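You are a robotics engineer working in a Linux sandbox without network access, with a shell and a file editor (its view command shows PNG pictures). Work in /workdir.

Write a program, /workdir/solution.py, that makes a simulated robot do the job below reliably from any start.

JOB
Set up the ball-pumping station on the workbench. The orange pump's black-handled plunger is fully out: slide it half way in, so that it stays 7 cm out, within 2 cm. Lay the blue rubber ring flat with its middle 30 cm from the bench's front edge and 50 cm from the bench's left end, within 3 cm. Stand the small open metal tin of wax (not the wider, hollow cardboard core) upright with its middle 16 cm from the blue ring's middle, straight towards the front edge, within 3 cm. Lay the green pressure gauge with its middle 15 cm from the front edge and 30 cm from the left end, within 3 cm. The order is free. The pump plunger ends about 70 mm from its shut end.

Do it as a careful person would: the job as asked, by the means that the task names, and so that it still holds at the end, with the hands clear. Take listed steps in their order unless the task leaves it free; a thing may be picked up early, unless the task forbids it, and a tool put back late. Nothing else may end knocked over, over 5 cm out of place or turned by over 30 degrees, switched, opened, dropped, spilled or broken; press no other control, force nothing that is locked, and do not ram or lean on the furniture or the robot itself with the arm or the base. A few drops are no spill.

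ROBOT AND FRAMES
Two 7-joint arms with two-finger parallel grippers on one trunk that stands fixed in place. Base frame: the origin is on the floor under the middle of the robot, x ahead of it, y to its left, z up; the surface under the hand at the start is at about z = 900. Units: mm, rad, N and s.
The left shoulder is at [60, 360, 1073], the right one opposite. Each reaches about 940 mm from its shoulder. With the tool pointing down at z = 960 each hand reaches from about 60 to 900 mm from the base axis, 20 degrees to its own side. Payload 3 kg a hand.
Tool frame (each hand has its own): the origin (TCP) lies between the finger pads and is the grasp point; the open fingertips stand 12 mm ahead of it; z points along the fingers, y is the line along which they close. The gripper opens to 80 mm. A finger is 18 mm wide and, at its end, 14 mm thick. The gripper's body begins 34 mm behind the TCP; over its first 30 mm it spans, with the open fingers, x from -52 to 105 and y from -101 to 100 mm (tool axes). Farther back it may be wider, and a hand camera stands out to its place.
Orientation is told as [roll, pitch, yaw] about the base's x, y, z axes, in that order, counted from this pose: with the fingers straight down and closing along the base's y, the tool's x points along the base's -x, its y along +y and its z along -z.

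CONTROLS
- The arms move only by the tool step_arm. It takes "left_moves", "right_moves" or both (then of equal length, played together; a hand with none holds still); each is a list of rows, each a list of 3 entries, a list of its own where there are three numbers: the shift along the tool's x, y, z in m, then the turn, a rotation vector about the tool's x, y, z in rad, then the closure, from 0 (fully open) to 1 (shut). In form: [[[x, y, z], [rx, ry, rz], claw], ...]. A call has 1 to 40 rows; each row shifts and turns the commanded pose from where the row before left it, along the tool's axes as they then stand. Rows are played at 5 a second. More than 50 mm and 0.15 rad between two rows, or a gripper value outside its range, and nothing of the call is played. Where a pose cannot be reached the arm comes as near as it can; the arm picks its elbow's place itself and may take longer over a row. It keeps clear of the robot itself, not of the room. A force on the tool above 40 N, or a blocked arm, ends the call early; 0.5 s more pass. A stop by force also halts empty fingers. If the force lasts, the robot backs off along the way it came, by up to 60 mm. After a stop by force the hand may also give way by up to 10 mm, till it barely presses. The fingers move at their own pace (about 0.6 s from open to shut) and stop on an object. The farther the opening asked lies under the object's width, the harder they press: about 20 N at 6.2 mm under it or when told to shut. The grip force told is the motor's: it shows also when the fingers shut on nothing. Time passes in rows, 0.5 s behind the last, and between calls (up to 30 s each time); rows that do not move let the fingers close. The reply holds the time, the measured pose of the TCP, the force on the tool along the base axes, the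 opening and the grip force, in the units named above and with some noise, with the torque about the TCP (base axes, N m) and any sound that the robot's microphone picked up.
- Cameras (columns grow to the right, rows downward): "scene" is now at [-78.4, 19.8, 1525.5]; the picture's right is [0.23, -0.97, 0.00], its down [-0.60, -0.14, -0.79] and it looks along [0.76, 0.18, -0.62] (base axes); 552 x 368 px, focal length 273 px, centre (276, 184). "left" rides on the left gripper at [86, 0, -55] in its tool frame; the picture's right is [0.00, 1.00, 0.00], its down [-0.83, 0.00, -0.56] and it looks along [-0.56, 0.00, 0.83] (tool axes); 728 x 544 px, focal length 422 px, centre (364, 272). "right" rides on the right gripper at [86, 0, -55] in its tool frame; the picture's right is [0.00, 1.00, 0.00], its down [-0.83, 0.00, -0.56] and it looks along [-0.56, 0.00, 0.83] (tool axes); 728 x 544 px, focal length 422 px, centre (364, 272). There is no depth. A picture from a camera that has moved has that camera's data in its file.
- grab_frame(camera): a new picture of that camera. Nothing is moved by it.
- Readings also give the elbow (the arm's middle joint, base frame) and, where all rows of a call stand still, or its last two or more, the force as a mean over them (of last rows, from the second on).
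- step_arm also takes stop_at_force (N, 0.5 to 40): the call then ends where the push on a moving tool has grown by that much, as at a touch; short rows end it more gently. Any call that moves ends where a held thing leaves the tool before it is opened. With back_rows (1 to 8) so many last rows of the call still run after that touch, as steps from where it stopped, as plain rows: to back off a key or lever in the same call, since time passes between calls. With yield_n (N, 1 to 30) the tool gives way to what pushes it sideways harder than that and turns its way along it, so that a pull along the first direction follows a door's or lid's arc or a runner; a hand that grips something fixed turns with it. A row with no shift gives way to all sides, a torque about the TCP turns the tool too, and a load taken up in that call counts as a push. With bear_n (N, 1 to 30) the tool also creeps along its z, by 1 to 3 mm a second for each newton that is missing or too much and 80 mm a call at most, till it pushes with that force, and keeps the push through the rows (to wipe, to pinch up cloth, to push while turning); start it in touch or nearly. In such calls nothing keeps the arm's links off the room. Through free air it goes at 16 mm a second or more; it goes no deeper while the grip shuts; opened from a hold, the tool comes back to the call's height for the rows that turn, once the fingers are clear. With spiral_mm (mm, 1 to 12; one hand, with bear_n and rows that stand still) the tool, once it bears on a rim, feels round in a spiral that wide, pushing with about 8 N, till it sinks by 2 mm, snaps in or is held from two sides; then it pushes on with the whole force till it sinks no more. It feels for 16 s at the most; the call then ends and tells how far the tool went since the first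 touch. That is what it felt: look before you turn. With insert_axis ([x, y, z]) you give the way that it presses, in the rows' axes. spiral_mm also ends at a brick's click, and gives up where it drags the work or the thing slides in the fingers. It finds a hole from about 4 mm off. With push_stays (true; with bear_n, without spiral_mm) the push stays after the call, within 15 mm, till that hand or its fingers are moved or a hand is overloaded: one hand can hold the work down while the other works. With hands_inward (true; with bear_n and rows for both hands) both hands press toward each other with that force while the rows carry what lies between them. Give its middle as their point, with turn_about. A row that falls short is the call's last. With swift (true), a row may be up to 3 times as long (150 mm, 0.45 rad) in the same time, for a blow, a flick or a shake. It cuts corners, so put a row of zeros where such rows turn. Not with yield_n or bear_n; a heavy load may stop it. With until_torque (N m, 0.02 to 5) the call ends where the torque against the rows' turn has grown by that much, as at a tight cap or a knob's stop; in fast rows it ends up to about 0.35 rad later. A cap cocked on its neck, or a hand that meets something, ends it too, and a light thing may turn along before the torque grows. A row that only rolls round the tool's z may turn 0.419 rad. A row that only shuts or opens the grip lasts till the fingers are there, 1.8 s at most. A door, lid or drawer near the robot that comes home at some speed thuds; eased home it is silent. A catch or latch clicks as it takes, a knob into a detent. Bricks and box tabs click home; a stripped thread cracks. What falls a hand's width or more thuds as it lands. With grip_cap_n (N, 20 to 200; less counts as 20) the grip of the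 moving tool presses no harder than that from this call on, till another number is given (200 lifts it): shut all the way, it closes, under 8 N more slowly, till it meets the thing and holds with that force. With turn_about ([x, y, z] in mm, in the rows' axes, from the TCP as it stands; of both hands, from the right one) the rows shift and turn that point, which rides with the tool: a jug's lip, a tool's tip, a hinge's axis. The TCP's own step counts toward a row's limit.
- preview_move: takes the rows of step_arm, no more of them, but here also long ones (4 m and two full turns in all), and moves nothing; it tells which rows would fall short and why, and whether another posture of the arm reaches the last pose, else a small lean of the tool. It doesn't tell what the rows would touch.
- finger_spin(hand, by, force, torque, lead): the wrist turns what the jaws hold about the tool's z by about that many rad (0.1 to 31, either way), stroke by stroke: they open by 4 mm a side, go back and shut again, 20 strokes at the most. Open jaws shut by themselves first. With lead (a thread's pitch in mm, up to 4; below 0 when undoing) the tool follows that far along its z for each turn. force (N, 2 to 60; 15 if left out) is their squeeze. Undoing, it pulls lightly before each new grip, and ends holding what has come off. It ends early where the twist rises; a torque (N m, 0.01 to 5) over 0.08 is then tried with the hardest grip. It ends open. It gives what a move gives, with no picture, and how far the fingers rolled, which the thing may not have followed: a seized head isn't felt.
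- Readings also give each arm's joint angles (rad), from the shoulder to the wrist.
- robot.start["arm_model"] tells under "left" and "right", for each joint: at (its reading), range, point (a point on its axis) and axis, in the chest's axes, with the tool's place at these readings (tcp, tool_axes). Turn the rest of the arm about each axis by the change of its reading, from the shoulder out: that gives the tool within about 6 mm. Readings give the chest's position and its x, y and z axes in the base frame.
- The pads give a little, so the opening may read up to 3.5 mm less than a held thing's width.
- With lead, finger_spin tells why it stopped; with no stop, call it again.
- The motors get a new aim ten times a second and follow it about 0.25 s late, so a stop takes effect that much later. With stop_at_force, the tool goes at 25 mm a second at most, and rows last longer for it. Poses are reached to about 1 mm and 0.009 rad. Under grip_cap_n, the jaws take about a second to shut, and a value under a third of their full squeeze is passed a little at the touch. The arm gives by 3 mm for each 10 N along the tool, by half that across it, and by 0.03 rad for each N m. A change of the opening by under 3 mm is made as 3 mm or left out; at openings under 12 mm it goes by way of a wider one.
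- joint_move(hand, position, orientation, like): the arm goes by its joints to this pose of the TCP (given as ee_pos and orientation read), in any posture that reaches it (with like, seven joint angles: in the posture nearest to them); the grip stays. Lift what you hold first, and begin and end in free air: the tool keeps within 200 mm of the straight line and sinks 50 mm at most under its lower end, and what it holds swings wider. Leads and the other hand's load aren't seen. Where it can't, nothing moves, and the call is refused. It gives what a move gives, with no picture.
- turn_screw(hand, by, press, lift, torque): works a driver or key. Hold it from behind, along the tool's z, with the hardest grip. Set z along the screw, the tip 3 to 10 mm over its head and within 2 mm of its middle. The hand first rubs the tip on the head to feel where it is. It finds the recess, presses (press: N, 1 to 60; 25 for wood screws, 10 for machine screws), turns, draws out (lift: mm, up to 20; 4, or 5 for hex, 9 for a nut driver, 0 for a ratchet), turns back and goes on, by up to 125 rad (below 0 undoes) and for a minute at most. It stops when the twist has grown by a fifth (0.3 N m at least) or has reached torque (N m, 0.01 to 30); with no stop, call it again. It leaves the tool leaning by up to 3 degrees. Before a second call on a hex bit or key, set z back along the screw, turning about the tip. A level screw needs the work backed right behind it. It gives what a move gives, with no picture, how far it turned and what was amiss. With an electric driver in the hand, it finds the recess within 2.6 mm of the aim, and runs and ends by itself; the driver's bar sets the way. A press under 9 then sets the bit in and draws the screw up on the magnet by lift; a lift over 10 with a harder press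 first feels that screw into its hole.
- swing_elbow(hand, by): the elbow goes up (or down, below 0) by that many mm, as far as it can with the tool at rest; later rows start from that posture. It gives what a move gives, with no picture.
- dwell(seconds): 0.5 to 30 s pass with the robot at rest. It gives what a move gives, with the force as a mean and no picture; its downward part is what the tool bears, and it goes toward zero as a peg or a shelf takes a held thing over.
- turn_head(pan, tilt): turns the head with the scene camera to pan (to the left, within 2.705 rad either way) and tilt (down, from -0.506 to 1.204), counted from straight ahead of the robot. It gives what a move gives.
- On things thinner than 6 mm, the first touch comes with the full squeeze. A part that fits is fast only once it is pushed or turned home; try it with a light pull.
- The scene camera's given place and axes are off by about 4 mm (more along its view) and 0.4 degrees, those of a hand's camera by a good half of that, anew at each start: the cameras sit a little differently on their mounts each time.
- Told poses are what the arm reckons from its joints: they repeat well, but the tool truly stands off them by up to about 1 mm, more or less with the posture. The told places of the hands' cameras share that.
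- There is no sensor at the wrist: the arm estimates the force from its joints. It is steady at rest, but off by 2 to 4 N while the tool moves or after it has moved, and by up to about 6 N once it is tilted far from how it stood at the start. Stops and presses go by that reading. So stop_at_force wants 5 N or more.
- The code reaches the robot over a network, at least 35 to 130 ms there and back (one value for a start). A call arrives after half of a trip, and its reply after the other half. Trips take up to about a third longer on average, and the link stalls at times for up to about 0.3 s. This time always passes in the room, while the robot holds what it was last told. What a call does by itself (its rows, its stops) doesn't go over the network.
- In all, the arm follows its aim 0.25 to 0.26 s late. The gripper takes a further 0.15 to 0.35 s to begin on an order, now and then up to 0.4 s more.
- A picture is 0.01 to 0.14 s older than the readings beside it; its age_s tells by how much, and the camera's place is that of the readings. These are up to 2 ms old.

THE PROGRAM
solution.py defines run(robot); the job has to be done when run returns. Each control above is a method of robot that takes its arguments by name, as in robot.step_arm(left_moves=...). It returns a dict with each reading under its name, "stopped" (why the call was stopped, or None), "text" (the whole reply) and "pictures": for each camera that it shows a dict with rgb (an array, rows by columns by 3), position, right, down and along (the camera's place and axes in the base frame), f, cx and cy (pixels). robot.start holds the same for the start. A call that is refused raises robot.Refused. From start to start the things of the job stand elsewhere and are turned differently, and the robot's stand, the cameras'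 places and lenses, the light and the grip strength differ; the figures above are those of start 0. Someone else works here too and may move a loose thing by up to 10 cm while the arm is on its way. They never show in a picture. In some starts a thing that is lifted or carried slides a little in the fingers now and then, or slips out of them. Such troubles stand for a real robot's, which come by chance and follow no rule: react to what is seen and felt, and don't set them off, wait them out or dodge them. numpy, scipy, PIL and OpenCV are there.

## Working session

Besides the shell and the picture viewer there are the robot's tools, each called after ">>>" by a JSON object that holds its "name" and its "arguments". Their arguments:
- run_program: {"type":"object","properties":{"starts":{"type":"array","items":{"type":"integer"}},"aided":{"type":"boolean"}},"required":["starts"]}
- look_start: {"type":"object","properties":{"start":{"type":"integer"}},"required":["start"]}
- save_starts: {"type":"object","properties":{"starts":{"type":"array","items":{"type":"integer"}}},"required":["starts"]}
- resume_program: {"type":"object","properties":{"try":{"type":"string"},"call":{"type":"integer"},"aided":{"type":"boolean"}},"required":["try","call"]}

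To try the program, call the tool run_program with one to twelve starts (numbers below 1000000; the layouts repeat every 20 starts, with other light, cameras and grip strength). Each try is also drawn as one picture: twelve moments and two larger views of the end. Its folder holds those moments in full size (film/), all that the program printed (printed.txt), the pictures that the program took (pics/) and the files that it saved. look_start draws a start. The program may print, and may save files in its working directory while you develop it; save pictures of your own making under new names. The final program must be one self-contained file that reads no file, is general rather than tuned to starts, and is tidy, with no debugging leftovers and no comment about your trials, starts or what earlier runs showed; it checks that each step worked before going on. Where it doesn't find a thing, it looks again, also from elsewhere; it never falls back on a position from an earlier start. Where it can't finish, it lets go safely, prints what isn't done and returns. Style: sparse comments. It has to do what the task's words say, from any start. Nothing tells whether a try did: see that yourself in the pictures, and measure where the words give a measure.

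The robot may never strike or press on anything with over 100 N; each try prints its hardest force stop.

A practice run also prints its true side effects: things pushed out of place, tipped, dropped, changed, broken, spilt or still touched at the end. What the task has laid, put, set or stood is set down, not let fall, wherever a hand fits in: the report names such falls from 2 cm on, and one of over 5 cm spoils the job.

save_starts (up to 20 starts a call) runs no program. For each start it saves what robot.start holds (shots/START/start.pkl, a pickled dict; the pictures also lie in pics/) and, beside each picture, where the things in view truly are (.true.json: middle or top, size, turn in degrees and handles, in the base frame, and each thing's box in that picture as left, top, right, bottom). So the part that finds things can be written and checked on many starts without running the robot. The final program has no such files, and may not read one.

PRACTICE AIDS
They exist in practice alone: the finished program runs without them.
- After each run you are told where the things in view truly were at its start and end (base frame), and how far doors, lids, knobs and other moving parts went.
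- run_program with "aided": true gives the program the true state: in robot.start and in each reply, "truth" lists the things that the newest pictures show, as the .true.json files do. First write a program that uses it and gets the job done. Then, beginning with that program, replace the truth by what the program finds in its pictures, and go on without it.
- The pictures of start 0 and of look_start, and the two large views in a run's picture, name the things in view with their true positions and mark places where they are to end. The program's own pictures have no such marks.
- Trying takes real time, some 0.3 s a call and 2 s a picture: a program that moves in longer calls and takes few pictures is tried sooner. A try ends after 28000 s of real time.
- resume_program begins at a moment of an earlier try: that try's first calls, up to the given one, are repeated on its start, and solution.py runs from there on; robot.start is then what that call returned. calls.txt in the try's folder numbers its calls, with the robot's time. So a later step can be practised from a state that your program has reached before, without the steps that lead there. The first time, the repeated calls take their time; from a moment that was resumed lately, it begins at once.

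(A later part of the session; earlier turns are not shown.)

>>> {"name": "run_program", "arguments": {"starts": [1000,1001,1002,1003,1004,1005,1006,1007,1008,1009]}}

```text
start 1000: the program ran to its end; ended at 336 s after 135 calls; force stops 0; side effects: none; picture: runs/016_start1000/film.png
truly, at the start (base frame, mm): pump plunger middle [750.0, -131.0, 916.0], slid to 140.0 (shut 0.0, open 140.0); ball ring middle [646.0, -92.0, 911.0], turned -180.0 degrees; free end of the workbench top [875.0, 335.0, 900.0], turned -180.0 degrees; open wax tin middle [870.0, -80.0, 921.0], turned -180.0 degrees; pressure gauge middle [565.0, -283.0, 911.0], turned -180.0 degrees; bleed button middle [565.0, -236.0, 925.0], slid to -0.0 (shut 0.0, open 3.0); ball pump middle [750.0, -405.0, 916.0], turned -180.0 degrees
truly, at the end (base frame, mm): pump plunger middle [750.0, -203.0, 916.0], slid to 67.4 (shut 0.0, open 140.0); ball ring middle [800.0, 154.0, 911.0], turned -177.0 degrees; free end of the workbench top [875.0, 335.0, 900.0], turned -180.0 degrees; open wax tin middle [640.0, 155.0, 921.0], turned 180.0 degrees; pressure gauge middle [651.0, 345.0, 911.0], turned 180.0 degrees; bleed button middle [651.0, 393.0, 925.0], slid to -0.0 (shut 0.0, open 3.0); ball pump middle [748.0, -404.0, 916.0], turned 180.0 degrees; empty tape core middle [810.0, -470.0, 925.0], turned -180.0 degrees
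truly, parts that move: pump plunger slides from 0 (shut) to 140 (open) mm: 140 at the start, 67.4 to 140 on the way, 67.4 at the end; bleed button slides from 0 (shut) to 3 (open) mm: -0 at the start, -0 to -0 on the way, -0 at the end
The station is set up.

start 1001: the program ran to its end; ended at 351 s after 152 calls; force stops 0; side effects: none; picture: runs/016_start1001/film.png
truly, at the start (base frame, mm): pump plunger middle [750.0, -132.0, 916.0], slid to 140.0 (shut 0.0, open 140.0); ball ring middle [631.0, -93.0, 911.0], turned 180.0 degrees; free end of the workbench top [875.0, 335.0, 900.0], turned 180.0 degrees; open wax tin middle [870.0, -80.0, 921.0], turned 180.0 degrees; pressure gauge middle [555.0, -293.0, 911.0], turned 180.0 degrees; bleed button middle [555.0, -245.0, 925.0], slid to -0.0 (shut 0.0, open 3.0); ball pump middle [750.0, -405.0, 916.0], turned 180.0 degrees; empty tape core middle [810.0, -470.0, 925.0], turned 180.0 degrees
truly, at the end (base frame, mm): pump plunger middle [750.0, -202.0, 916.0], slid to 69.9 (shut 0.0, open 140.0); ball ring middle [801.0, 154.0, 911.0], turned -177.0 degrees; free end of the workbench top [875.0, 335.0, 900.0], turned 180.0 degrees; open wax tin middle [641.0, 153.0, 921.0], turned 176.0 degrees; pressure gauge middle [651.0, 345.0, 911.0], turned -179.0 degrees; bleed button middle [650.0, 392.0, 925.0], slid to -0.0 (shut 0.0, open 3.0); ball pump middle [750.0, -406.0, 916.0], turned 180.0 degrees; empty tape core middle [810.0, -470.0, 925.0], turned 180.0 degrees
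truly, parts that move: pump plunger slides from 0 (shut) to 140 (open) mm: 140 at the start, 69.9 to 140 on the way, 69.9 at the end; bleed button slides from 0 (shut) to 3 (open) mm: -0 at the start, -0 to -0 on the way, -0 at the end
tin: stopped in row 10 (right hand): the held thing left the tool; the commanded pose is now the measured one; looking again
The station is set up.

start 1002: the program ran to its end; ended at 341 s after 141 calls; force stops 0; side effects: none; picture: runs/016_start1002/film.png
truly, at the start (base frame, mm): pump plunger middle [750.0, -181.0, 916.0], slid to 140.0 (shut 0.0, open 140.0); ball ring middle [626.0, -142.0, 911.0], turned -180.0 degrees; free end of the workbench top [875.0, 285.0, 900.0], turned -180.0 degrees; open wax tin middle [870.0, -130.0, 921.0], turned -180.0 degrees; pressure gauge middle [678.0, -340.0, 911.0], turned -180.0 degrees; bleed button middle [678.0, -293.0, 925.0], slid to -0.0 (shut 0.0, open 3.0); ball pump middle [750.0, -455.0, 916.0], turned -180.0 degrees; empty tape core middle [810.0, -520.0, 925.0], turned -180.0 degrees
truly, at the end (base frame, mm): pump plunger middle [749.0, -251.0, 916.0], slid to 69.6 (shut 0.0, open 140.0); ball ring middle [799.0, 98.0, 911.0], turned 179.0 degrees; free end of the workbench top [875.0, 285.0, 900.0], turned -180.0 degrees; open wax tin middle [638.0, 98.0, 921.0], turned 180.0 degrees; pressure gauge middle [650.0, 294.0, 911.0], turned 180.0 degrees; bleed button middle [650.0, 341.0, 925.0], slid to -0.0 (shut 0.0, open 3.0); ball pump middle [750.0, -455.0, 916.0], turned -180.0 degrees
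truly, parts that move: pump plunger slides from 0 (shut) to 140 (open) mm: 140 at the start, 69.6 to 140 on the way, 69.6 at the end; bleed button slides from 0 (shut) to 3 (open) mm: -0 at the start, -0 to -0 on the way, -0 at the end
The station is set up.

start 1003: the program ran to its end; ended at 325 s after 135 calls; force stops 0; side effects: none; picture: runs/016_start1003/film.png
truly, at the start (base frame, mm): pump plunger middle [750.0, -132.0, 916.0], slid to 140.0 (shut 0.0, open 140.0); ball ring middle [656.0, -68.0, 911.0], turned 180.0 degrees; free end of the workbench top [875.0, 335.0, 900.0], turned 180.0 degrees; open wax tin middle [870.0, -80.0, 921.0], turned 180.0 degrees; pressure gauge middle [656.0, -337.0, 911.0], turned 180.0 degrees; bleed button middle [656.0, -289.0, 925.0], slid to -0.0 (shut 0.0, open 3.0); ball pump middle [750.0, -405.0, 916.0], turned 180.0 degrees; empty tape core middle [810.0, -470.0, 925.0], turned 180.0 degrees
truly, at the end (base frame, mm): pump plunger middle [750.0, -202.0, 916.0], slid to 70.4 (shut 0.0, open 140.0); ball ring middle [801.0, 151.0, 911.0], turned -180.0 degrees; free end of the workbench top [875.0, 335.0, 900.0], turned 180.0 degrees; open wax tin middle [643.0, 150.0, 921.0], turned -180.0 degrees; pressure gauge middle [652.0, 345.0, 911.0], turned -180.0 degrees; bleed button middle [652.0, 393.0, 925.0], slid to -0.0 (shut 0.0, open 3.0); ball pump middle [750.0, -406.0, 916.0], turned -180.0 degrees; empty tape core middle [810.0, -470.0, 925.0], turned 180.0 degrees
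truly, parts that move: pump plunger slides from 0 (shut) to 140 (open) mm: 140 at the start, 70.4 to 140 on the way, 70.4 at the end; bleed button slides from 0 (shut) to 3 (open) mm: -0 at the start, -0 to -0 on the way, -0 at the end
The station is set up.

start 1004: the program ran to its end; ended at 331 s after 135 calls; force stops 0; side effects: none; picture: runs/016_start1004/film.png
truly, at the start (base frame, mm): pump plunger middle [750.0, -132.0, 916.0], slid to 140.0 (shut 0.0, open 140.0); ball ring middle [658.0, -76.0, 911.0], turned 180.0 degrees; free end of the workbench top [875.0, 335.0, 900.0], turned 180.0 degrees; open wax tin middle [870.0, -80.0, 921.0], turned 180.0 degrees; pressure gauge middle [592.0, -417.0, 911.0], turned 180.0 degrees; bleed button middle [592.0, -369.0, 925.0], slid to -0.0 (shut 0.0, open 3.0); ball pump middle [750.0, -405.0, 916.0], turned 180.0 degrees; empty tape core middle [810.0, -470.0, 925.0], turned 180.0 degrees
truly, at the end (base frame, mm): pump plunger middle [748.0, -204.0, 916.0], slid to 68.3 (shut 0.0, open 140.0); ball ring middle [800.0, 153.0, 911.0], turned -177.0 degrees; free end of the workbench top [875.0, 335.0, 900.0], turned 180.0 degrees; open wax tin middle [639.0, 153.0, 921.0], turned 180.0 degrees; pressure gauge middle [649.0, 345.0, 911.0], turned 180.0 degrees; bleed button middle [650.0, 392.0, 925.0], slid to -0.0 (shut 0.0, open 3.0); ball pump middle [749.0, -406.0, 916.0], turned -180.0 degrees; empty tape core middle [810.0, -470.0, 925.0], turned 180.0 degrees
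truly, parts that move: pump plunger slides from 0 (shut) to 140 (open) mm: 140 at the start, 68.3 to 140 on the way, 68.3 at the end; bleed button slides from 0 (shut) to 3 (open) mm: -0 at the start, -0 to -0 on the way, -0 at the end
The station is set up.

start 1005: the program ran to its end; ended at 409 s after 172 calls; force stops 0; side effects: none; picture: runs/016_start1005/film.png
truly, at the start (base frame, mm): pump plunger middle [750.0, 18.0, 916.0], slid to 140.0 (shut 0.0, open 140.0); ball ring middle [630.0, 70.0, 911.0], turned 180.0 degrees; free end of the workbench top [875.0, 485.0, 900.0], turned 180.0 degrees; open wax tin middle [870.0, 70.0, 921.0], turned 180.0 degrees; pressure gauge middle [515.0, -363.0, 911.0], turned 180.0 degrees; ball pump middle [750.0, -255.0, 916.0], turned 180.0 degrees; empty tape core middle [810.0, -320.0, 925.0], turned 180.0 degrees; floor tape roll middle [850.0, -450.0, 925.0], turned 180.0 degrees
truly, at the end (base frame, mm): pump plunger middle [750.0, -52.0, 916.0], slid to 69.3 (shut 0.0, open 140.0); ball ring middle [802.0, 302.0, 911.0], turned 179.0 degrees; free end of the workbench top [875.0, 485.0, 900.0], turned 180.0 degrees; open wax tin middle [645.0, 299.0, 921.0], turned -167.0 degrees; pressure gauge middle [652.0, 496.0, 911.0], turned 173.0 degrees; bleed button middle [658.0, 543.0, 925.0], slid to -0.0 (shut 0.0, open 3.0)
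truly, parts that move: pump plunger slides from 0 (shut) to 140 (open) mm: 140 at the start, 69.3 to 140 on the way, 69.3 at the end; bleed button slides from 0 (shut) to 3 (open) mm: -0 at the start, -0 to -0 on the way, -0 at the end
gauge: stopped in row 5 (left hand): the held thing left the tool; the commanded pose is now the measured one; looking again
tin: stopped in row 5 (left hand): the held thing left the tool; the commanded pose is now the measured one; looking again
The station is set up.

start 1006: the program ran to its end; ended at 398 s after 168 calls; force stops 0; side effects: none; picture: runs/016_start1006/film.png
truly, at the start (base frame, mm): pump plunger middle [750.0, -131.0, 916.0], slid to 140.0 (shut 0.0, open 140.0); ball ring middle [615.0, -65.0, 911.0], turned -180.0 degrees; free end of the workbench top [875.0, 335.0, 900.0], turned -180.0 degrees; open wax tin middle [870.0, -80.0, 921.0], turned -180.0 degrees; pressure gauge middle [655.0, -247.0, 911.0], turned -180.0 degrees; bleed button middle [655.0, -200.0, 925.0], slid to -0.0 (shut 0.0, open 3.0); ball pump middle [750.0, -405.0, 916.0], turned -180.0 degrees
truly, at the end (base frame, mm): pump plunger middle [750.0, -201.0, 916.0], slid to 70.0 (shut 0.0, open 140.0); ball ring middle [802.0, 154.0, 911.0], turned -177.0 degrees; free end of the workbench top [875.0, 335.0, 900.0], turned -180.0 degrees; open wax tin middle [642.0, 152.0, 921.0], turned 163.0 degrees; pressure gauge middle [650.0, 345.0, 911.0], turned -180.0 degrees; bleed button middle [650.0, 393.0, 925.0], slid to -0.0 (shut 0.0, open 3.0); ball pump middle [751.0, -405.0, 916.0], turned -180.0 degrees
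truly, parts that move: pump plunger slides from 0 (shut) to 140 (open) mm: 140 at the start, 70 to 140 on the way, 70 at the end; bleed button slides from 0 (shut) to 3 (open) mm: -0 at the start, -0 to -0 on the way, -0 at the end
tin: stopped in row 7 (right hand): the held thing left the tool; the commanded pose is now the measured one; looking again
tin: stopped in row 5 (left hand): the held thing left the tool; the commanded pose is now the measured one; looking again
The station is set up.

start 1007: the program ran to its end; ended at 327 s after 139 calls; force stops 0; side effects: none; picture: runs/016_start1007/film.png
truly, at the start (base frame, mm): pump plunger middle [750.0, -181.0, 916.0], slid to 140.0 (shut 0.0, open 140.0); ball ring middle [630.0, -130.0, 911.0], turned -180.0 degrees; free end of the workbench top [875.0, 285.0, 900.0], turned -180.0 degrees; open wax tin middle [870.0, -130.0, 921.0], turned -180.0 degrees; pressure gauge middle [619.0, -282.0, 911.0], turned -180.0 degrees; bleed button middle [619.0, -235.0, 925.0], slid to -0.0 (shut 0.0, open 3.0); ball pump middle [750.0, -455.0, 916.0], turned -180.0 degrees; empty tape core middle [810.0, -520.0, 925.0], turned -180.0 degrees
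truly, at the end (base frame, mm): pump plunger middle [751.0, -253.0, 916.0], slid to 68.6 (shut 0.0, open 140.0); ball ring middle [800.0, 100.0, 911.0], turned -180.0 degrees; free end of the workbench top [875.0, 285.0, 900.0], turned -180.0 degrees; open wax tin middle [639.0, 101.0, 921.0], turned 180.0 degrees; pressure gauge middle [650.0, 295.0, 911.0], turned 179.0 degrees; bleed button middle [651.0, 342.0, 925.0], slid to -0.0 (shut 0.0, open 3.0); ball pump middle [751.0, -455.0, 916.0], turned -180.0 degrees
truly, parts that move: pump plunger slides from 0 (shut) to 140 (open) mm: 140 at the start, 68.6 to 140 on the way, 68.6 at the end; bleed button slides from 0 (shut) to 3 (open) mm: -0 at the start, -0 to -0 on the way, -0 at the end
The station is set up.

start 1008: the program ran to its end; ended at 333 s after 141 calls; force stops 0; side effects: none; picture: runs/016_start1008/film.png
truly, at the start (base frame, mm): pump plunger middle [800.0, -132.0, 916.0], slid to 140.0 (shut 0.0, open 140.0); ball ring middle [702.0, -75.0, 911.0], turned 180.0 degrees; free end of the workbench top [925.0, 335.0, 900.0], turned 180.0 degrees; open wax tin middle [920.0, -80.0, 921.0], turned 180.0 degrees; pressure gauge middle [588.0, -237.0, 911.0], turned 180.0 degrees; bleed button middle [588.0, -189.0, 925.0], slid to -0.0 (shut 0.0, open 3.0); ball pump middle [800.0, -405.0, 916.0], turned 180.0 degrees; empty tape core middle [860.0, -470.0, 925.0], turned 180.0 degrees
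truly, at the end (base frame, mm): pump plunger middle [799.0, -202.0, 916.0], slid to 69.3 (shut 0.0, open 140.0); ball ring middle [848.0, 151.0, 911.0], turned -180.0 degrees; free end of the workbench top [925.0, 335.0, 900.0], turned 180.0 degrees; open wax tin middle [687.0, 153.0, 921.0], turned -168.0 degrees; pressure gauge middle [700.0, 345.0, 911.0], turned -180.0 degrees; bleed button middle [699.0, 392.0, 925.0], slid to -0.0 (shut 0.0, open 3.0)
truly, parts that move: pump plunger slides from 0 (shut) to 140 (open) mm: 140 at the start, 69.3 to 140 on the way, 69.3 at the end; bleed button slides from 0 (shut) to 3 (open) mm: -0 at the start, -0 to -0 on the way, -0 at the end
The station is set up.

start 1009: the program ran to its end; ended at 405 s after 167 calls; force stops 0; side effects: none; picture: runs/016_start1009/film.png
truly, at the start (base frame, mm): pump plunger middle [750.0, -181.0, 916.0], slid to 140.0 (shut 0.0, open 140.0); ball ring middle [652.0, -112.0, 911.0], turned -180.0 degrees; free end of the workbench top [875.0, 285.0, 900.0], turned -180.0 degrees; open wax tin middle [870.0, -130.0, 921.0], turned -180.0 degrees; pressure gauge middle [595.0, -297.0, 911.0], turned -180.0 degrees; bleed button middle [595.0, -250.0, 925.0], slid to -0.0 (shut 0.0, open 3.0); ball pump middle [750.0, -455.0, 916.0], turned -180.0 degrees; empty tape core middle [810.0, -520.0, 925.0], turned -180.0 degrees
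truly, at the end (base frame, mm): pump plunger middle [748.0, -250.0, 916.0], slid to 71.2 (shut 0.0, open 140.0); ball ring middle [798.0, 101.0, 911.0], turned -177.0 degrees; free end of the workbench top [875.0, 285.0, 900.0], turned -180.0 degrees; open wax tin middle [640.0, 102.0, 921.0], turned -179.0 degrees; pressure gauge middle [651.0, 294.0, 911.0], turned 177.0 degrees; bleed button middle [654.0, 341.0, 925.0], slid to -0.0 (shut 0.0, open 3.0); ball pump middle [750.0, -454.0, 916.0], turned -179.0 degrees
truly, parts that move: pump plunger slides from 0 (shut) to 140 (open) mm: 140 at the start, 71.2 to 140 on the way, 71.2 at the end; bleed button slides from 0 (shut) to 3 (open) mm: -0 at the start, -0 to -0 on the way, -0 at the end
ring: stopped in row 7 (left hand): the held thing left the tool; the commanded pose is now the measured one; looking again
gauge: the gauge is no longer under the hand; looking again
tin: stopped in row 7 (right hand): the held thing left the tool; the commanded pose is now the measured one; looking again
The station is set up.
```

```bash
cd /workdir && cat dev/p1.py dev/p2.py | grep -v '#DBG' | diff - solution.py && echo same && wc -l solution.py && ls runs | tail -15
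```

```text
same
1027 solution.py
013_start151
013_start91
013_start94
014_start68
015_start171
016_start1000
016_start1001
016_start1002
016_start1003
016_start1004
016_start1005
016_start1006
016_start1007
016_start1008
016_start1009
```

>>> {"name": "run_program", "arguments": {"starts": [1010,1011,1012,1013,1014,1015,1016,1017,1018,1019]}}

```text
start 1010: the program ran to its end; ended at 438 s after 185 calls; force stops 0; side effects: none; picture: runs/017_start1010/film.png
truly, at the start (base frame, mm): pump plunger middle [750.0, -181.0, 916.0], slid to 140.0 (shut 0.0, open 140.0); ball ring middle [646.0, -122.0, 911.0], turned -180.0 degrees; free end of the workbench top [875.0, 285.0, 900.0], turned -180.0 degrees; open wax tin middle [870.0, -130.0, 921.0], turned -180.0 degrees; pressure gauge middle [672.0, -425.0, 911.0], turned -180.0 degrees; bleed button middle [672.0, -378.0, 925.0], slid to -0.0 (shut 0.0, open 3.0); ball pump middle [750.0, -455.0, 916.0], turned -180.0 degrees
truly, at the end (base frame, mm): pump plunger middle [750.0, -253.0, 916.0], slid to 67.3 (shut 0.0, open 140.0); ball ring middle [798.0, 99.0, 911.0], turned 179.0 degrees; free end of the workbench top [875.0, 285.0, 900.0], turned -180.0 degrees; open wax tin middle [639.0, 99.0, 921.0], turned -177.0 degrees; pressure gauge middle [650.0, 294.0, 911.0], turned -177.0 degrees; bleed button middle [648.0, 342.0, 925.0], slid to -0.0 (shut 0.0, open 3.0); ball pump middle [748.0, -454.0, 916.0], turned 179.0 degrees
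truly, parts that move: pump plunger slides from 0 (shut) to 140 (open) mm: 140 at the start, 67.3 to 140 on the way, 67.3 at the end; bleed button slides from 0 (shut) to 3 (open) mm: -0 at the start, -0 to -0 on the way, -0 at the end
gauge: stopped in row 5 (right hand): the held thing left the tool; the commanded pose is now the measured one; looking again
gauge: stopped in row 5 (left hand): the held thing left the tool; the commanded pose is now the measured one; looking again
tin: stopped in row 13 (right hand): the held thing left the tool; the commanded pose is now the measured one; looking again
The station is set up.

start 1011: the program ran to its end; ended at 333 s after 135 calls; force stops 0; side effects: none; picture: runs/017_start1011/film.png
truly, at the start (base frame, mm): pump plunger middle [750.0, -181.0, 916.0], slid to 140.0 (shut 0.0, open 140.0); ball ring middle [633.0, -147.0, 911.0], turned -180.0 degrees; free end of the workbench top [875.0, 285.0, 900.0], turned -180.0 degrees; open wax tin middle [870.0, -130.0, 921.0], turned -180.0 degrees; pressure gauge middle [821.0, -352.0, 911.0], turned -180.0 degrees; ball pump middle [750.0, -455.0, 916.0], turned -180.0 degrees
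truly, at the end (base frame, mm): pump plunger middle [750.0, -251.0, 916.0], slid to 69.7 (shut 0.0, open 140.0); ball ring middle [803.0, 104.0, 911.0], turned -177.0 degrees; free end of the workbench top [875.0, 285.0, 900.0], turned -180.0 degrees; open wax tin middle [644.0, 103.0, 921.0], turned -180.0 degrees; pressure gauge middle [651.0, 294.0, 911.0], turned -179.0 degrees; bleed button middle [651.0, 341.0, 925.0], slid to -0.0 (shut 0.0, open 3.0); ball pump middle [751.0, -455.0, 916.0], turned -180.0 degrees
truly, parts that move: pump plunger slides from 0 (shut) to 140 (open) mm: 140 at the start, 69.7 to 140 on the way, 69.7 at the end; bleed button slides from 0 (shut) to 3 (open) mm: -0 at the start, -0 to -0 on the way, -0 at the end
The station is set up.

start 1012: the program ran to its end; ended at 333 s after 143 calls; force stops 0; side effects: none; picture: runs/017_start1012/film.png
truly, at the start (base frame, mm): pump plunger middle [750.0, -182.0, 916.0], slid to 140.0 (shut 0.0, open 140.0); ball ring middle [622.0, -110.0, 911.0], turned 180.0 degrees; free end of the workbench top [875.0, 285.0, 900.0], turned 180.0 degrees; open wax tin middle [870.0, -130.0, 921.0], turned 180.0 degrees; pressure gauge middle [605.0, -491.0, 911.0], turned 180.0 degrees; bleed button middle [605.0, -443.0, 925.0], slid to -0.0 (shut 0.0, open 3.0); ball pump middle [750.0, -455.0, 916.0], turned 180.0 degrees; empty tape core middle [810.0, -520.0, 925.0], turned 180.0 degrees
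truly, at the end (base frame, mm): pump plunger middle [749.0, -252.0, 916.0], slid to 70.0 (shut 0.0, open 140.0); ball ring middle [797.0, 99.0, 911.0], turned 179.0 degrees; free end of the workbench top [875.0, 285.0, 900.0], turned 180.0 degrees; open wax tin middle [639.0, 101.0, 921.0], turned 180.0 degrees; pressure gauge middle [649.0, 294.0, 911.0], turned 180.0 degrees; bleed button middle [650.0, 341.0, 925.0], slid to -0.0 (shut 0.0, open 3.0); ball pump middle [750.0, -455.0, 916.0], turned -180.0 degrees; empty tape core middle [810.0, -520.0, 925.0], turned 180.0 degrees
truly, parts that move: pump plunger slides from 0 (shut) to 140 (open) mm: 140 at the start, 70 to 140 on the way, 70 at the end; bleed button slides from 0 (shut) to 3 (open) mm: -0 at the start, -0 to -0 on the way, -0 at the end
The station is set up.

start 1013: the program ran to its end; ended at 326 s after 135 calls; force stops 0; side effects: none; picture: runs/017_start1013/film.png
truly, at the start (base frame, mm): pump plunger middle [750.0, -131.0, 916.0], slid to 140.0 (shut 0.0, open 140.0); ball ring middle [630.0, -80.0, 911.0], turned -180.0 degrees; free end of the workbench top [875.0, 335.0, 900.0], turned -180.0 degrees; open wax tin middle [870.0, -80.0, 921.0], turned -180.0 degrees; pressure gauge middle [613.0, -348.0, 911.0], turned -180.0 degrees; bleed button middle [613.0, -301.0, 925.0], slid to -0.0 (shut 0.0, open 3.0); ball pump middle [750.0, -405.0, 916.0], turned -180.0 degrees; empty tape core middle [810.0, -470.0, 925.0], turned -180.0 degrees
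truly, at the end (base frame, mm): pump plunger middle [751.0, -203.0, 916.0], slid to 68.0 (shut 0.0, open 140.0); ball ring middle [800.0, 153.0, 911.0], turned -176.0 degrees; free end of the workbench top [875.0, 335.0, 900.0], turned -180.0 degrees; open wax tin middle [639.0, 155.0, 921.0], turned 180.0 degrees; pressure gauge middle [651.0, 345.0, 911.0], turned -179.0 degrees; bleed button middle [650.0, 392.0, 925.0], slid to -0.0 (shut 0.0, open 3.0); ball pump middle [751.0, -405.0, 916.0], turned -180.0 degrees
truly, parts that move: pump plunger slides from 0 (shut) to 140 (open) mm: 140 at the start, 68 to 140 on the way, 68 at the end; bleed button slides from 0 (shut) to 3 (open) mm: -0 at the start, -0 to -0 on the way, -0 at the end
The station is set up.

start 1014: the program ran to its end; ended at 323 s after 135 calls; force stops 0; side effects: none; picture: runs/017_start1014/film.png
truly, at the start (base frame, mm): pump plunger middle [750.0, -132.0, 916.0], slid to 140.0 (shut 0.0, open 140.0); ball ring middle [626.0, -94.0, 911.0], turned 180.0 degrees; free end of the workbench top [875.0, 335.0, 900.0], turned 180.0 degrees; open wax tin middle [870.0, -80.0, 921.0], turned 180.0 degrees; pressure gauge middle [683.0, -451.0, 911.0], turned 180.0 degrees; bleed button middle [683.0, -403.0, 925.0], slid to -0.0 (shut 0.0, open 3.0); ball pump middle [750.0, -405.0, 916.0], turned 180.0 degrees; empty tape core middle [810.0, -470.0, 925.0], turned 180.0 degrees
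truly, at the end (base frame, mm): pump plunger middle [749.0, -202.0, 916.0], slid to 69.6 (shut 0.0, open 140.0); ball ring middle [799.0, 152.0, 911.0], turned -178.0 degrees; free end of the workbench top [875.0, 335.0, 900.0], turned 180.0 degrees; open wax tin middle [642.0, 151.0, 921.0], turned 180.0 degrees; pressure gauge middle [652.0, 345.0, 911.0], turned 180.0 degrees; bleed button middle [652.0, 392.0, 925.0], slid to -0.0 (shut 0.0, open 3.0); ball pump middle [750.0, -405.0, 916.0], turned -180.0 degrees; empty tape core middle [810.0, -470.0, 925.0], turned 180.0 degrees
truly, parts that move: pump plunger slides from 0 (shut) to 140 (open) mm: 140 at the start, 69.6 to 140 on the way, 69.6 at the end; bleed button slides from 0 (shut) to 3 (open) mm: -0 at the start, -0 to -0 on the way, -0 at the end
The station is set up.

start 1015: the program ran to its end; ended at 376 s after 155 calls; force stops 0; side effects: none; picture: runs/017_start1015/film.png
truly, at the start (base frame, mm): pump plunger middle [750.0, -131.0, 916.0], slid to 140.0 (shut 0.0, open 140.0); ball ring middle [652.0, -80.0, 911.0], turned -180.0 degrees; free end of the workbench top [875.0, 335.0, 900.0], turned -180.0 degrees; open wax tin middle [870.0, -80.0, 921.0], turned -180.0 degrees; pressure gauge middle [521.0, -243.0, 911.0], turned -180.0 degrees; bleed button middle [521.0, -196.0, 925.0], slid to -0.0 (shut 0.0, open 3.0); ball pump middle [750.0, -405.0, 916.0], turned -180.0 degrees
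truly, at the end (base frame, mm): pump plunger middle [750.0, -202.0, 916.0], slid to 69.3 (shut 0.0, open 140.0); ball ring middle [799.0, 151.0, 911.0], turned -179.0 degrees; free end of the workbench top [875.0, 335.0, 900.0], turned -180.0 degrees; open wax tin middle [641.0, 151.0, 921.0], turned 180.0 degrees; pressure gauge middle [651.0, 345.0, 911.0], turned -175.0 degrees; bleed button middle [647.0, 392.0, 925.0], slid to -0.0 (shut 0.0, open 3.0); ball pump middle [750.0, -405.0, 916.0], turned -180.0 degrees; empty tape core middle [810.0, -470.0, 925.0], turned -180.0 degrees
truly, parts that move: pump plunger slides from 0 (shut) to 140 (open) mm: 140 at the start, 69.3 to 140 on the way, 69.3 at the end; bleed button slides from 0 (shut) to 3 (open) mm: -0 at the start, -0 to -0 on the way, -0 at the end
gauge: the gauge is no longer under the hand; looking again
The station is set up.

start 1016: the program ran to its end; ended at 330 s after 135 calls; force stops 0; side effects: none; picture: runs/017_start1016/film.png
truly, at the start (base frame, mm): pump plunger middle [751.0, -182.0, 916.0], slid to 140.0 (shut 0.0, open 140.0); ball ring middle [653.0, -145.0, 911.0], turned -180.0 degrees; free end of the workbench top [875.0, 285.0, 900.0], turned -180.0 degrees; open wax tin middle [870.0, -130.0, 921.0], turned -180.0 degrees; pressure gauge middle [637.0, -462.0, 911.0], turned -180.0 degrees; bleed button middle [637.0, -415.0, 925.0], slid to -0.0 (shut 0.0, open 3.0); ball pump middle [750.0, -455.0, 916.0], turned 180.0 degrees; empty tape core middle [810.0, -520.0, 925.0], turned -180.0 degrees
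truly, at the end (base frame, mm): pump plunger middle [752.0, -252.0, 916.0], slid to 70.0 (shut 0.0, open 140.0); ball ring middle [797.0, 101.0, 911.0], turned -179.0 degrees; free end of the workbench top [875.0, 285.0, 900.0], turned -180.0 degrees; open wax tin middle [638.0, 100.0, 921.0], turned 180.0 degrees; pressure gauge middle [651.0, 293.0, 911.0], turned 179.0 degrees; bleed button middle [651.0, 341.0, 925.0], slid to -0.0 (shut 0.0, open 3.0); ball pump middle [749.0, -455.0, 916.0], turned 179.0 degrees
truly, parts that move: pump plunger slides from 0 (shut) to 140 (open) mm: 140 at the start, 70 to 140 on the way, 70 at the end; bleed button slides from 0 (shut) to 3 (open) mm: -0 at the start, -0 to -0 on the way, -0 at the end
The station is set up.

start 1017: the program ran to its end; ended at 543 s after 224 calls; force stops 0; side effects: none; picture: runs/017_start1017/film.png
truly, at the start (base frame, mm): pump plunger middle [750.0, -181.0, 916.0], slid to 140.0 (shut 0.0, open 140.0); ball ring middle [638.0, -142.0, 911.0], turned -180.0 degrees; free end of the workbench top [875.0, 285.0, 900.0], turned -180.0 degrees; open wax tin middle [870.0, -130.0, 921.0], turned -180.0 degrees; pressure gauge middle [603.0, -419.0, 911.0], turned -180.0 degrees; bleed button middle [603.0, -372.0, 925.0], slid to -0.0 (shut 0.0, open 3.0); ball pump middle [750.0, -455.0, 916.0], turned -180.0 degrees; empty tape core middle [810.0, -520.0, 925.0], turned -180.0 degrees
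truly, at the end (base frame, mm): pump plunger middle [749.0, -252.0, 916.0], slid to 69.2 (shut 0.0, open 140.0); ball ring middle [802.0, 104.0, 911.0], turned -172.0 degrees; free end of the workbench top [875.0, 285.0, 900.0], turned -180.0 degrees; open wax tin middle [643.0, 103.0, 921.0], turned -168.0 degrees; pressure gauge middle [651.0, 294.0, 911.0], turned 179.0 degrees; bleed button middle [652.0, 341.0, 925.0], slid to -0.0 (shut 0.0, open 3.0); ball pump middle [751.0, -455.0, 916.0], turned -180.0 degrees
truly, parts that move: pump plunger slides from 0 (shut) to 140 (open) mm: 140 at the start, 69.2 to 140 on the way, 69.2 at the end; bleed button slides from 0 (shut) to 3 (open) mm: -0 at the start, -0 to -0 on the way, -0 at the end
ring: stopped in row 5 (left hand): the held thing left the tool; the commanded pose is now the measured one; looking again
ring: stopped in row 4 (left hand): the held thing left the tool; the commanded pose is now the measured one; looking again
tin: stopped in row 11 (right hand): the held thing left the tool; the commanded pose is now the measured one; looking again
tin: stopped in row 4 (right hand): the held thing left the tool; the commanded pose is now the measured one; looking again
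tin: stopped in row 5 (right hand): the held thing left the tool; the commanded pose is now the measured one; looking again
The station is set up.

start 1018: the program ran to its end; ended at 428 s after 178 calls; force stops 0; side effects: none; picture: runs/017_start1018/film.png
truly, at the start (base frame, mm): pump plunger middle [750.0, -181.0, 916.0], slid to 140.0 (shut 0.0, open 140.0); ball ring middle [621.0, -111.0, 911.0], turned -180.0 degrees; free end of the workbench top [875.0, 285.0, 900.0], turned -180.0 degrees; open wax tin middle [870.0, -130.0, 921.0], turned -180.0 degrees; pressure gauge middle [657.0, -531.0, 911.0], turned -180.0 degrees; bleed button middle [657.0, -484.0, 925.0], slid to -0.0 (shut 0.0, open 3.0); ball pump middle [750.0, -455.0, 916.0], turned -180.0 degrees
truly, at the end (base frame, mm): pump plunger middle [750.0, -251.0, 916.0], slid to 69.9 (shut 0.0, open 140.0); ball ring middle [797.0, 100.0, 911.0], turned 170.0 degrees; free end of the workbench top [875.0, 285.0, 900.0], turned -180.0 degrees; open wax tin middle [640.0, 100.0, 921.0], turned 180.0 degrees; pressure gauge middle [651.0, 294.0, 911.0], turned 179.0 degrees; bleed button middle [652.0, 341.0, 925.0], slid to -0.0 (shut 0.0, open 3.0); ball pump middle [750.0, -455.0, 916.0], turned -180.0 degrees; empty tape core middle [810.0, -520.0, 925.0], turned -180.0 degrees
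truly, parts that move: pump plunger slides from 0 (shut) to 140 (open) mm: 140 at the start, 69.9 to 140 on the way, 69.9 at the end; bleed button slides from 0 (shut) to 3 (open) mm: -0 at the start, -0 to -0 on the way, -0 at the end
ring: stopped in row 9 (left hand): the held thing left the tool; the commanded pose is now the measured one; looking again
gauge: the gauge is no longer under the hand; looking again
gauge: stopped in row 7 (right hand): the held thing left the tool; the commanded pose is now the measured one; looking again
The station is set up.

start 1019: the program ran to its end; ended at 394 s after 163 calls; force stops 0; side effects: none; picture: runs/017_start1019/film.png
truly, at the start (base frame, mm): pump plunger middle [750.0, -131.0, 916.0], slid to 140.0 (shut 0.0, open 140.0); ball ring middle [630.0, -80.0, 911.0], turned -180.0 degrees; free end of the workbench top [875.0, 335.0, 900.0], turned -180.0 degrees; open wax tin middle [870.0, -80.0, 921.0], turned -180.0 degrees; pressure gauge middle [542.0, -488.0, 911.0], turned -180.0 degrees; bleed button middle [542.0, -441.0, 925.0], slid to -0.0 (shut 0.0, open 3.0); ball pump middle [750.0, -405.0, 916.0], turned -180.0 degrees
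truly, at the end (base frame, mm): pump plunger middle [747.0, -202.0, 916.0], slid to 69.5 (shut 0.0, open 140.0); ball ring middle [796.0, 148.0, 911.0], turned 178.0 degrees; free end of the workbench top [875.0, 335.0, 900.0], turned -180.0 degrees; open wax tin middle [635.0, 150.0, 921.0], turned 180.0 degrees; pressure gauge middle [650.0, 346.0, 911.0], turned -175.0 degrees; bleed button middle [646.0, 393.0, 925.0], slid to -0.0 (shut 0.0, open 3.0); ball pump middle [752.0, -405.0, 916.0], turned -179.0 degrees; empty tape core middle [811.0, -470.0, 925.0], turned 180.0 degrees
truly, parts that move: pump plunger slides from 0 (shut) to 140 (open) mm: 140 at the start, 69.5 to 140 on the way, 69.5 at the end; bleed button slides from 0 (shut) to 3 (open) mm: -0 at the start, -0 to -0 on the way, -0 at the end
gauge: stopped in row 4 (right hand): the held thing left the tool; the commanded pose is now the measured one; looking again
gauge: stopped in row 4 (right hand): the held thing left the tool; the commanded pose is now the measured one; looking again
The station is set up.
```

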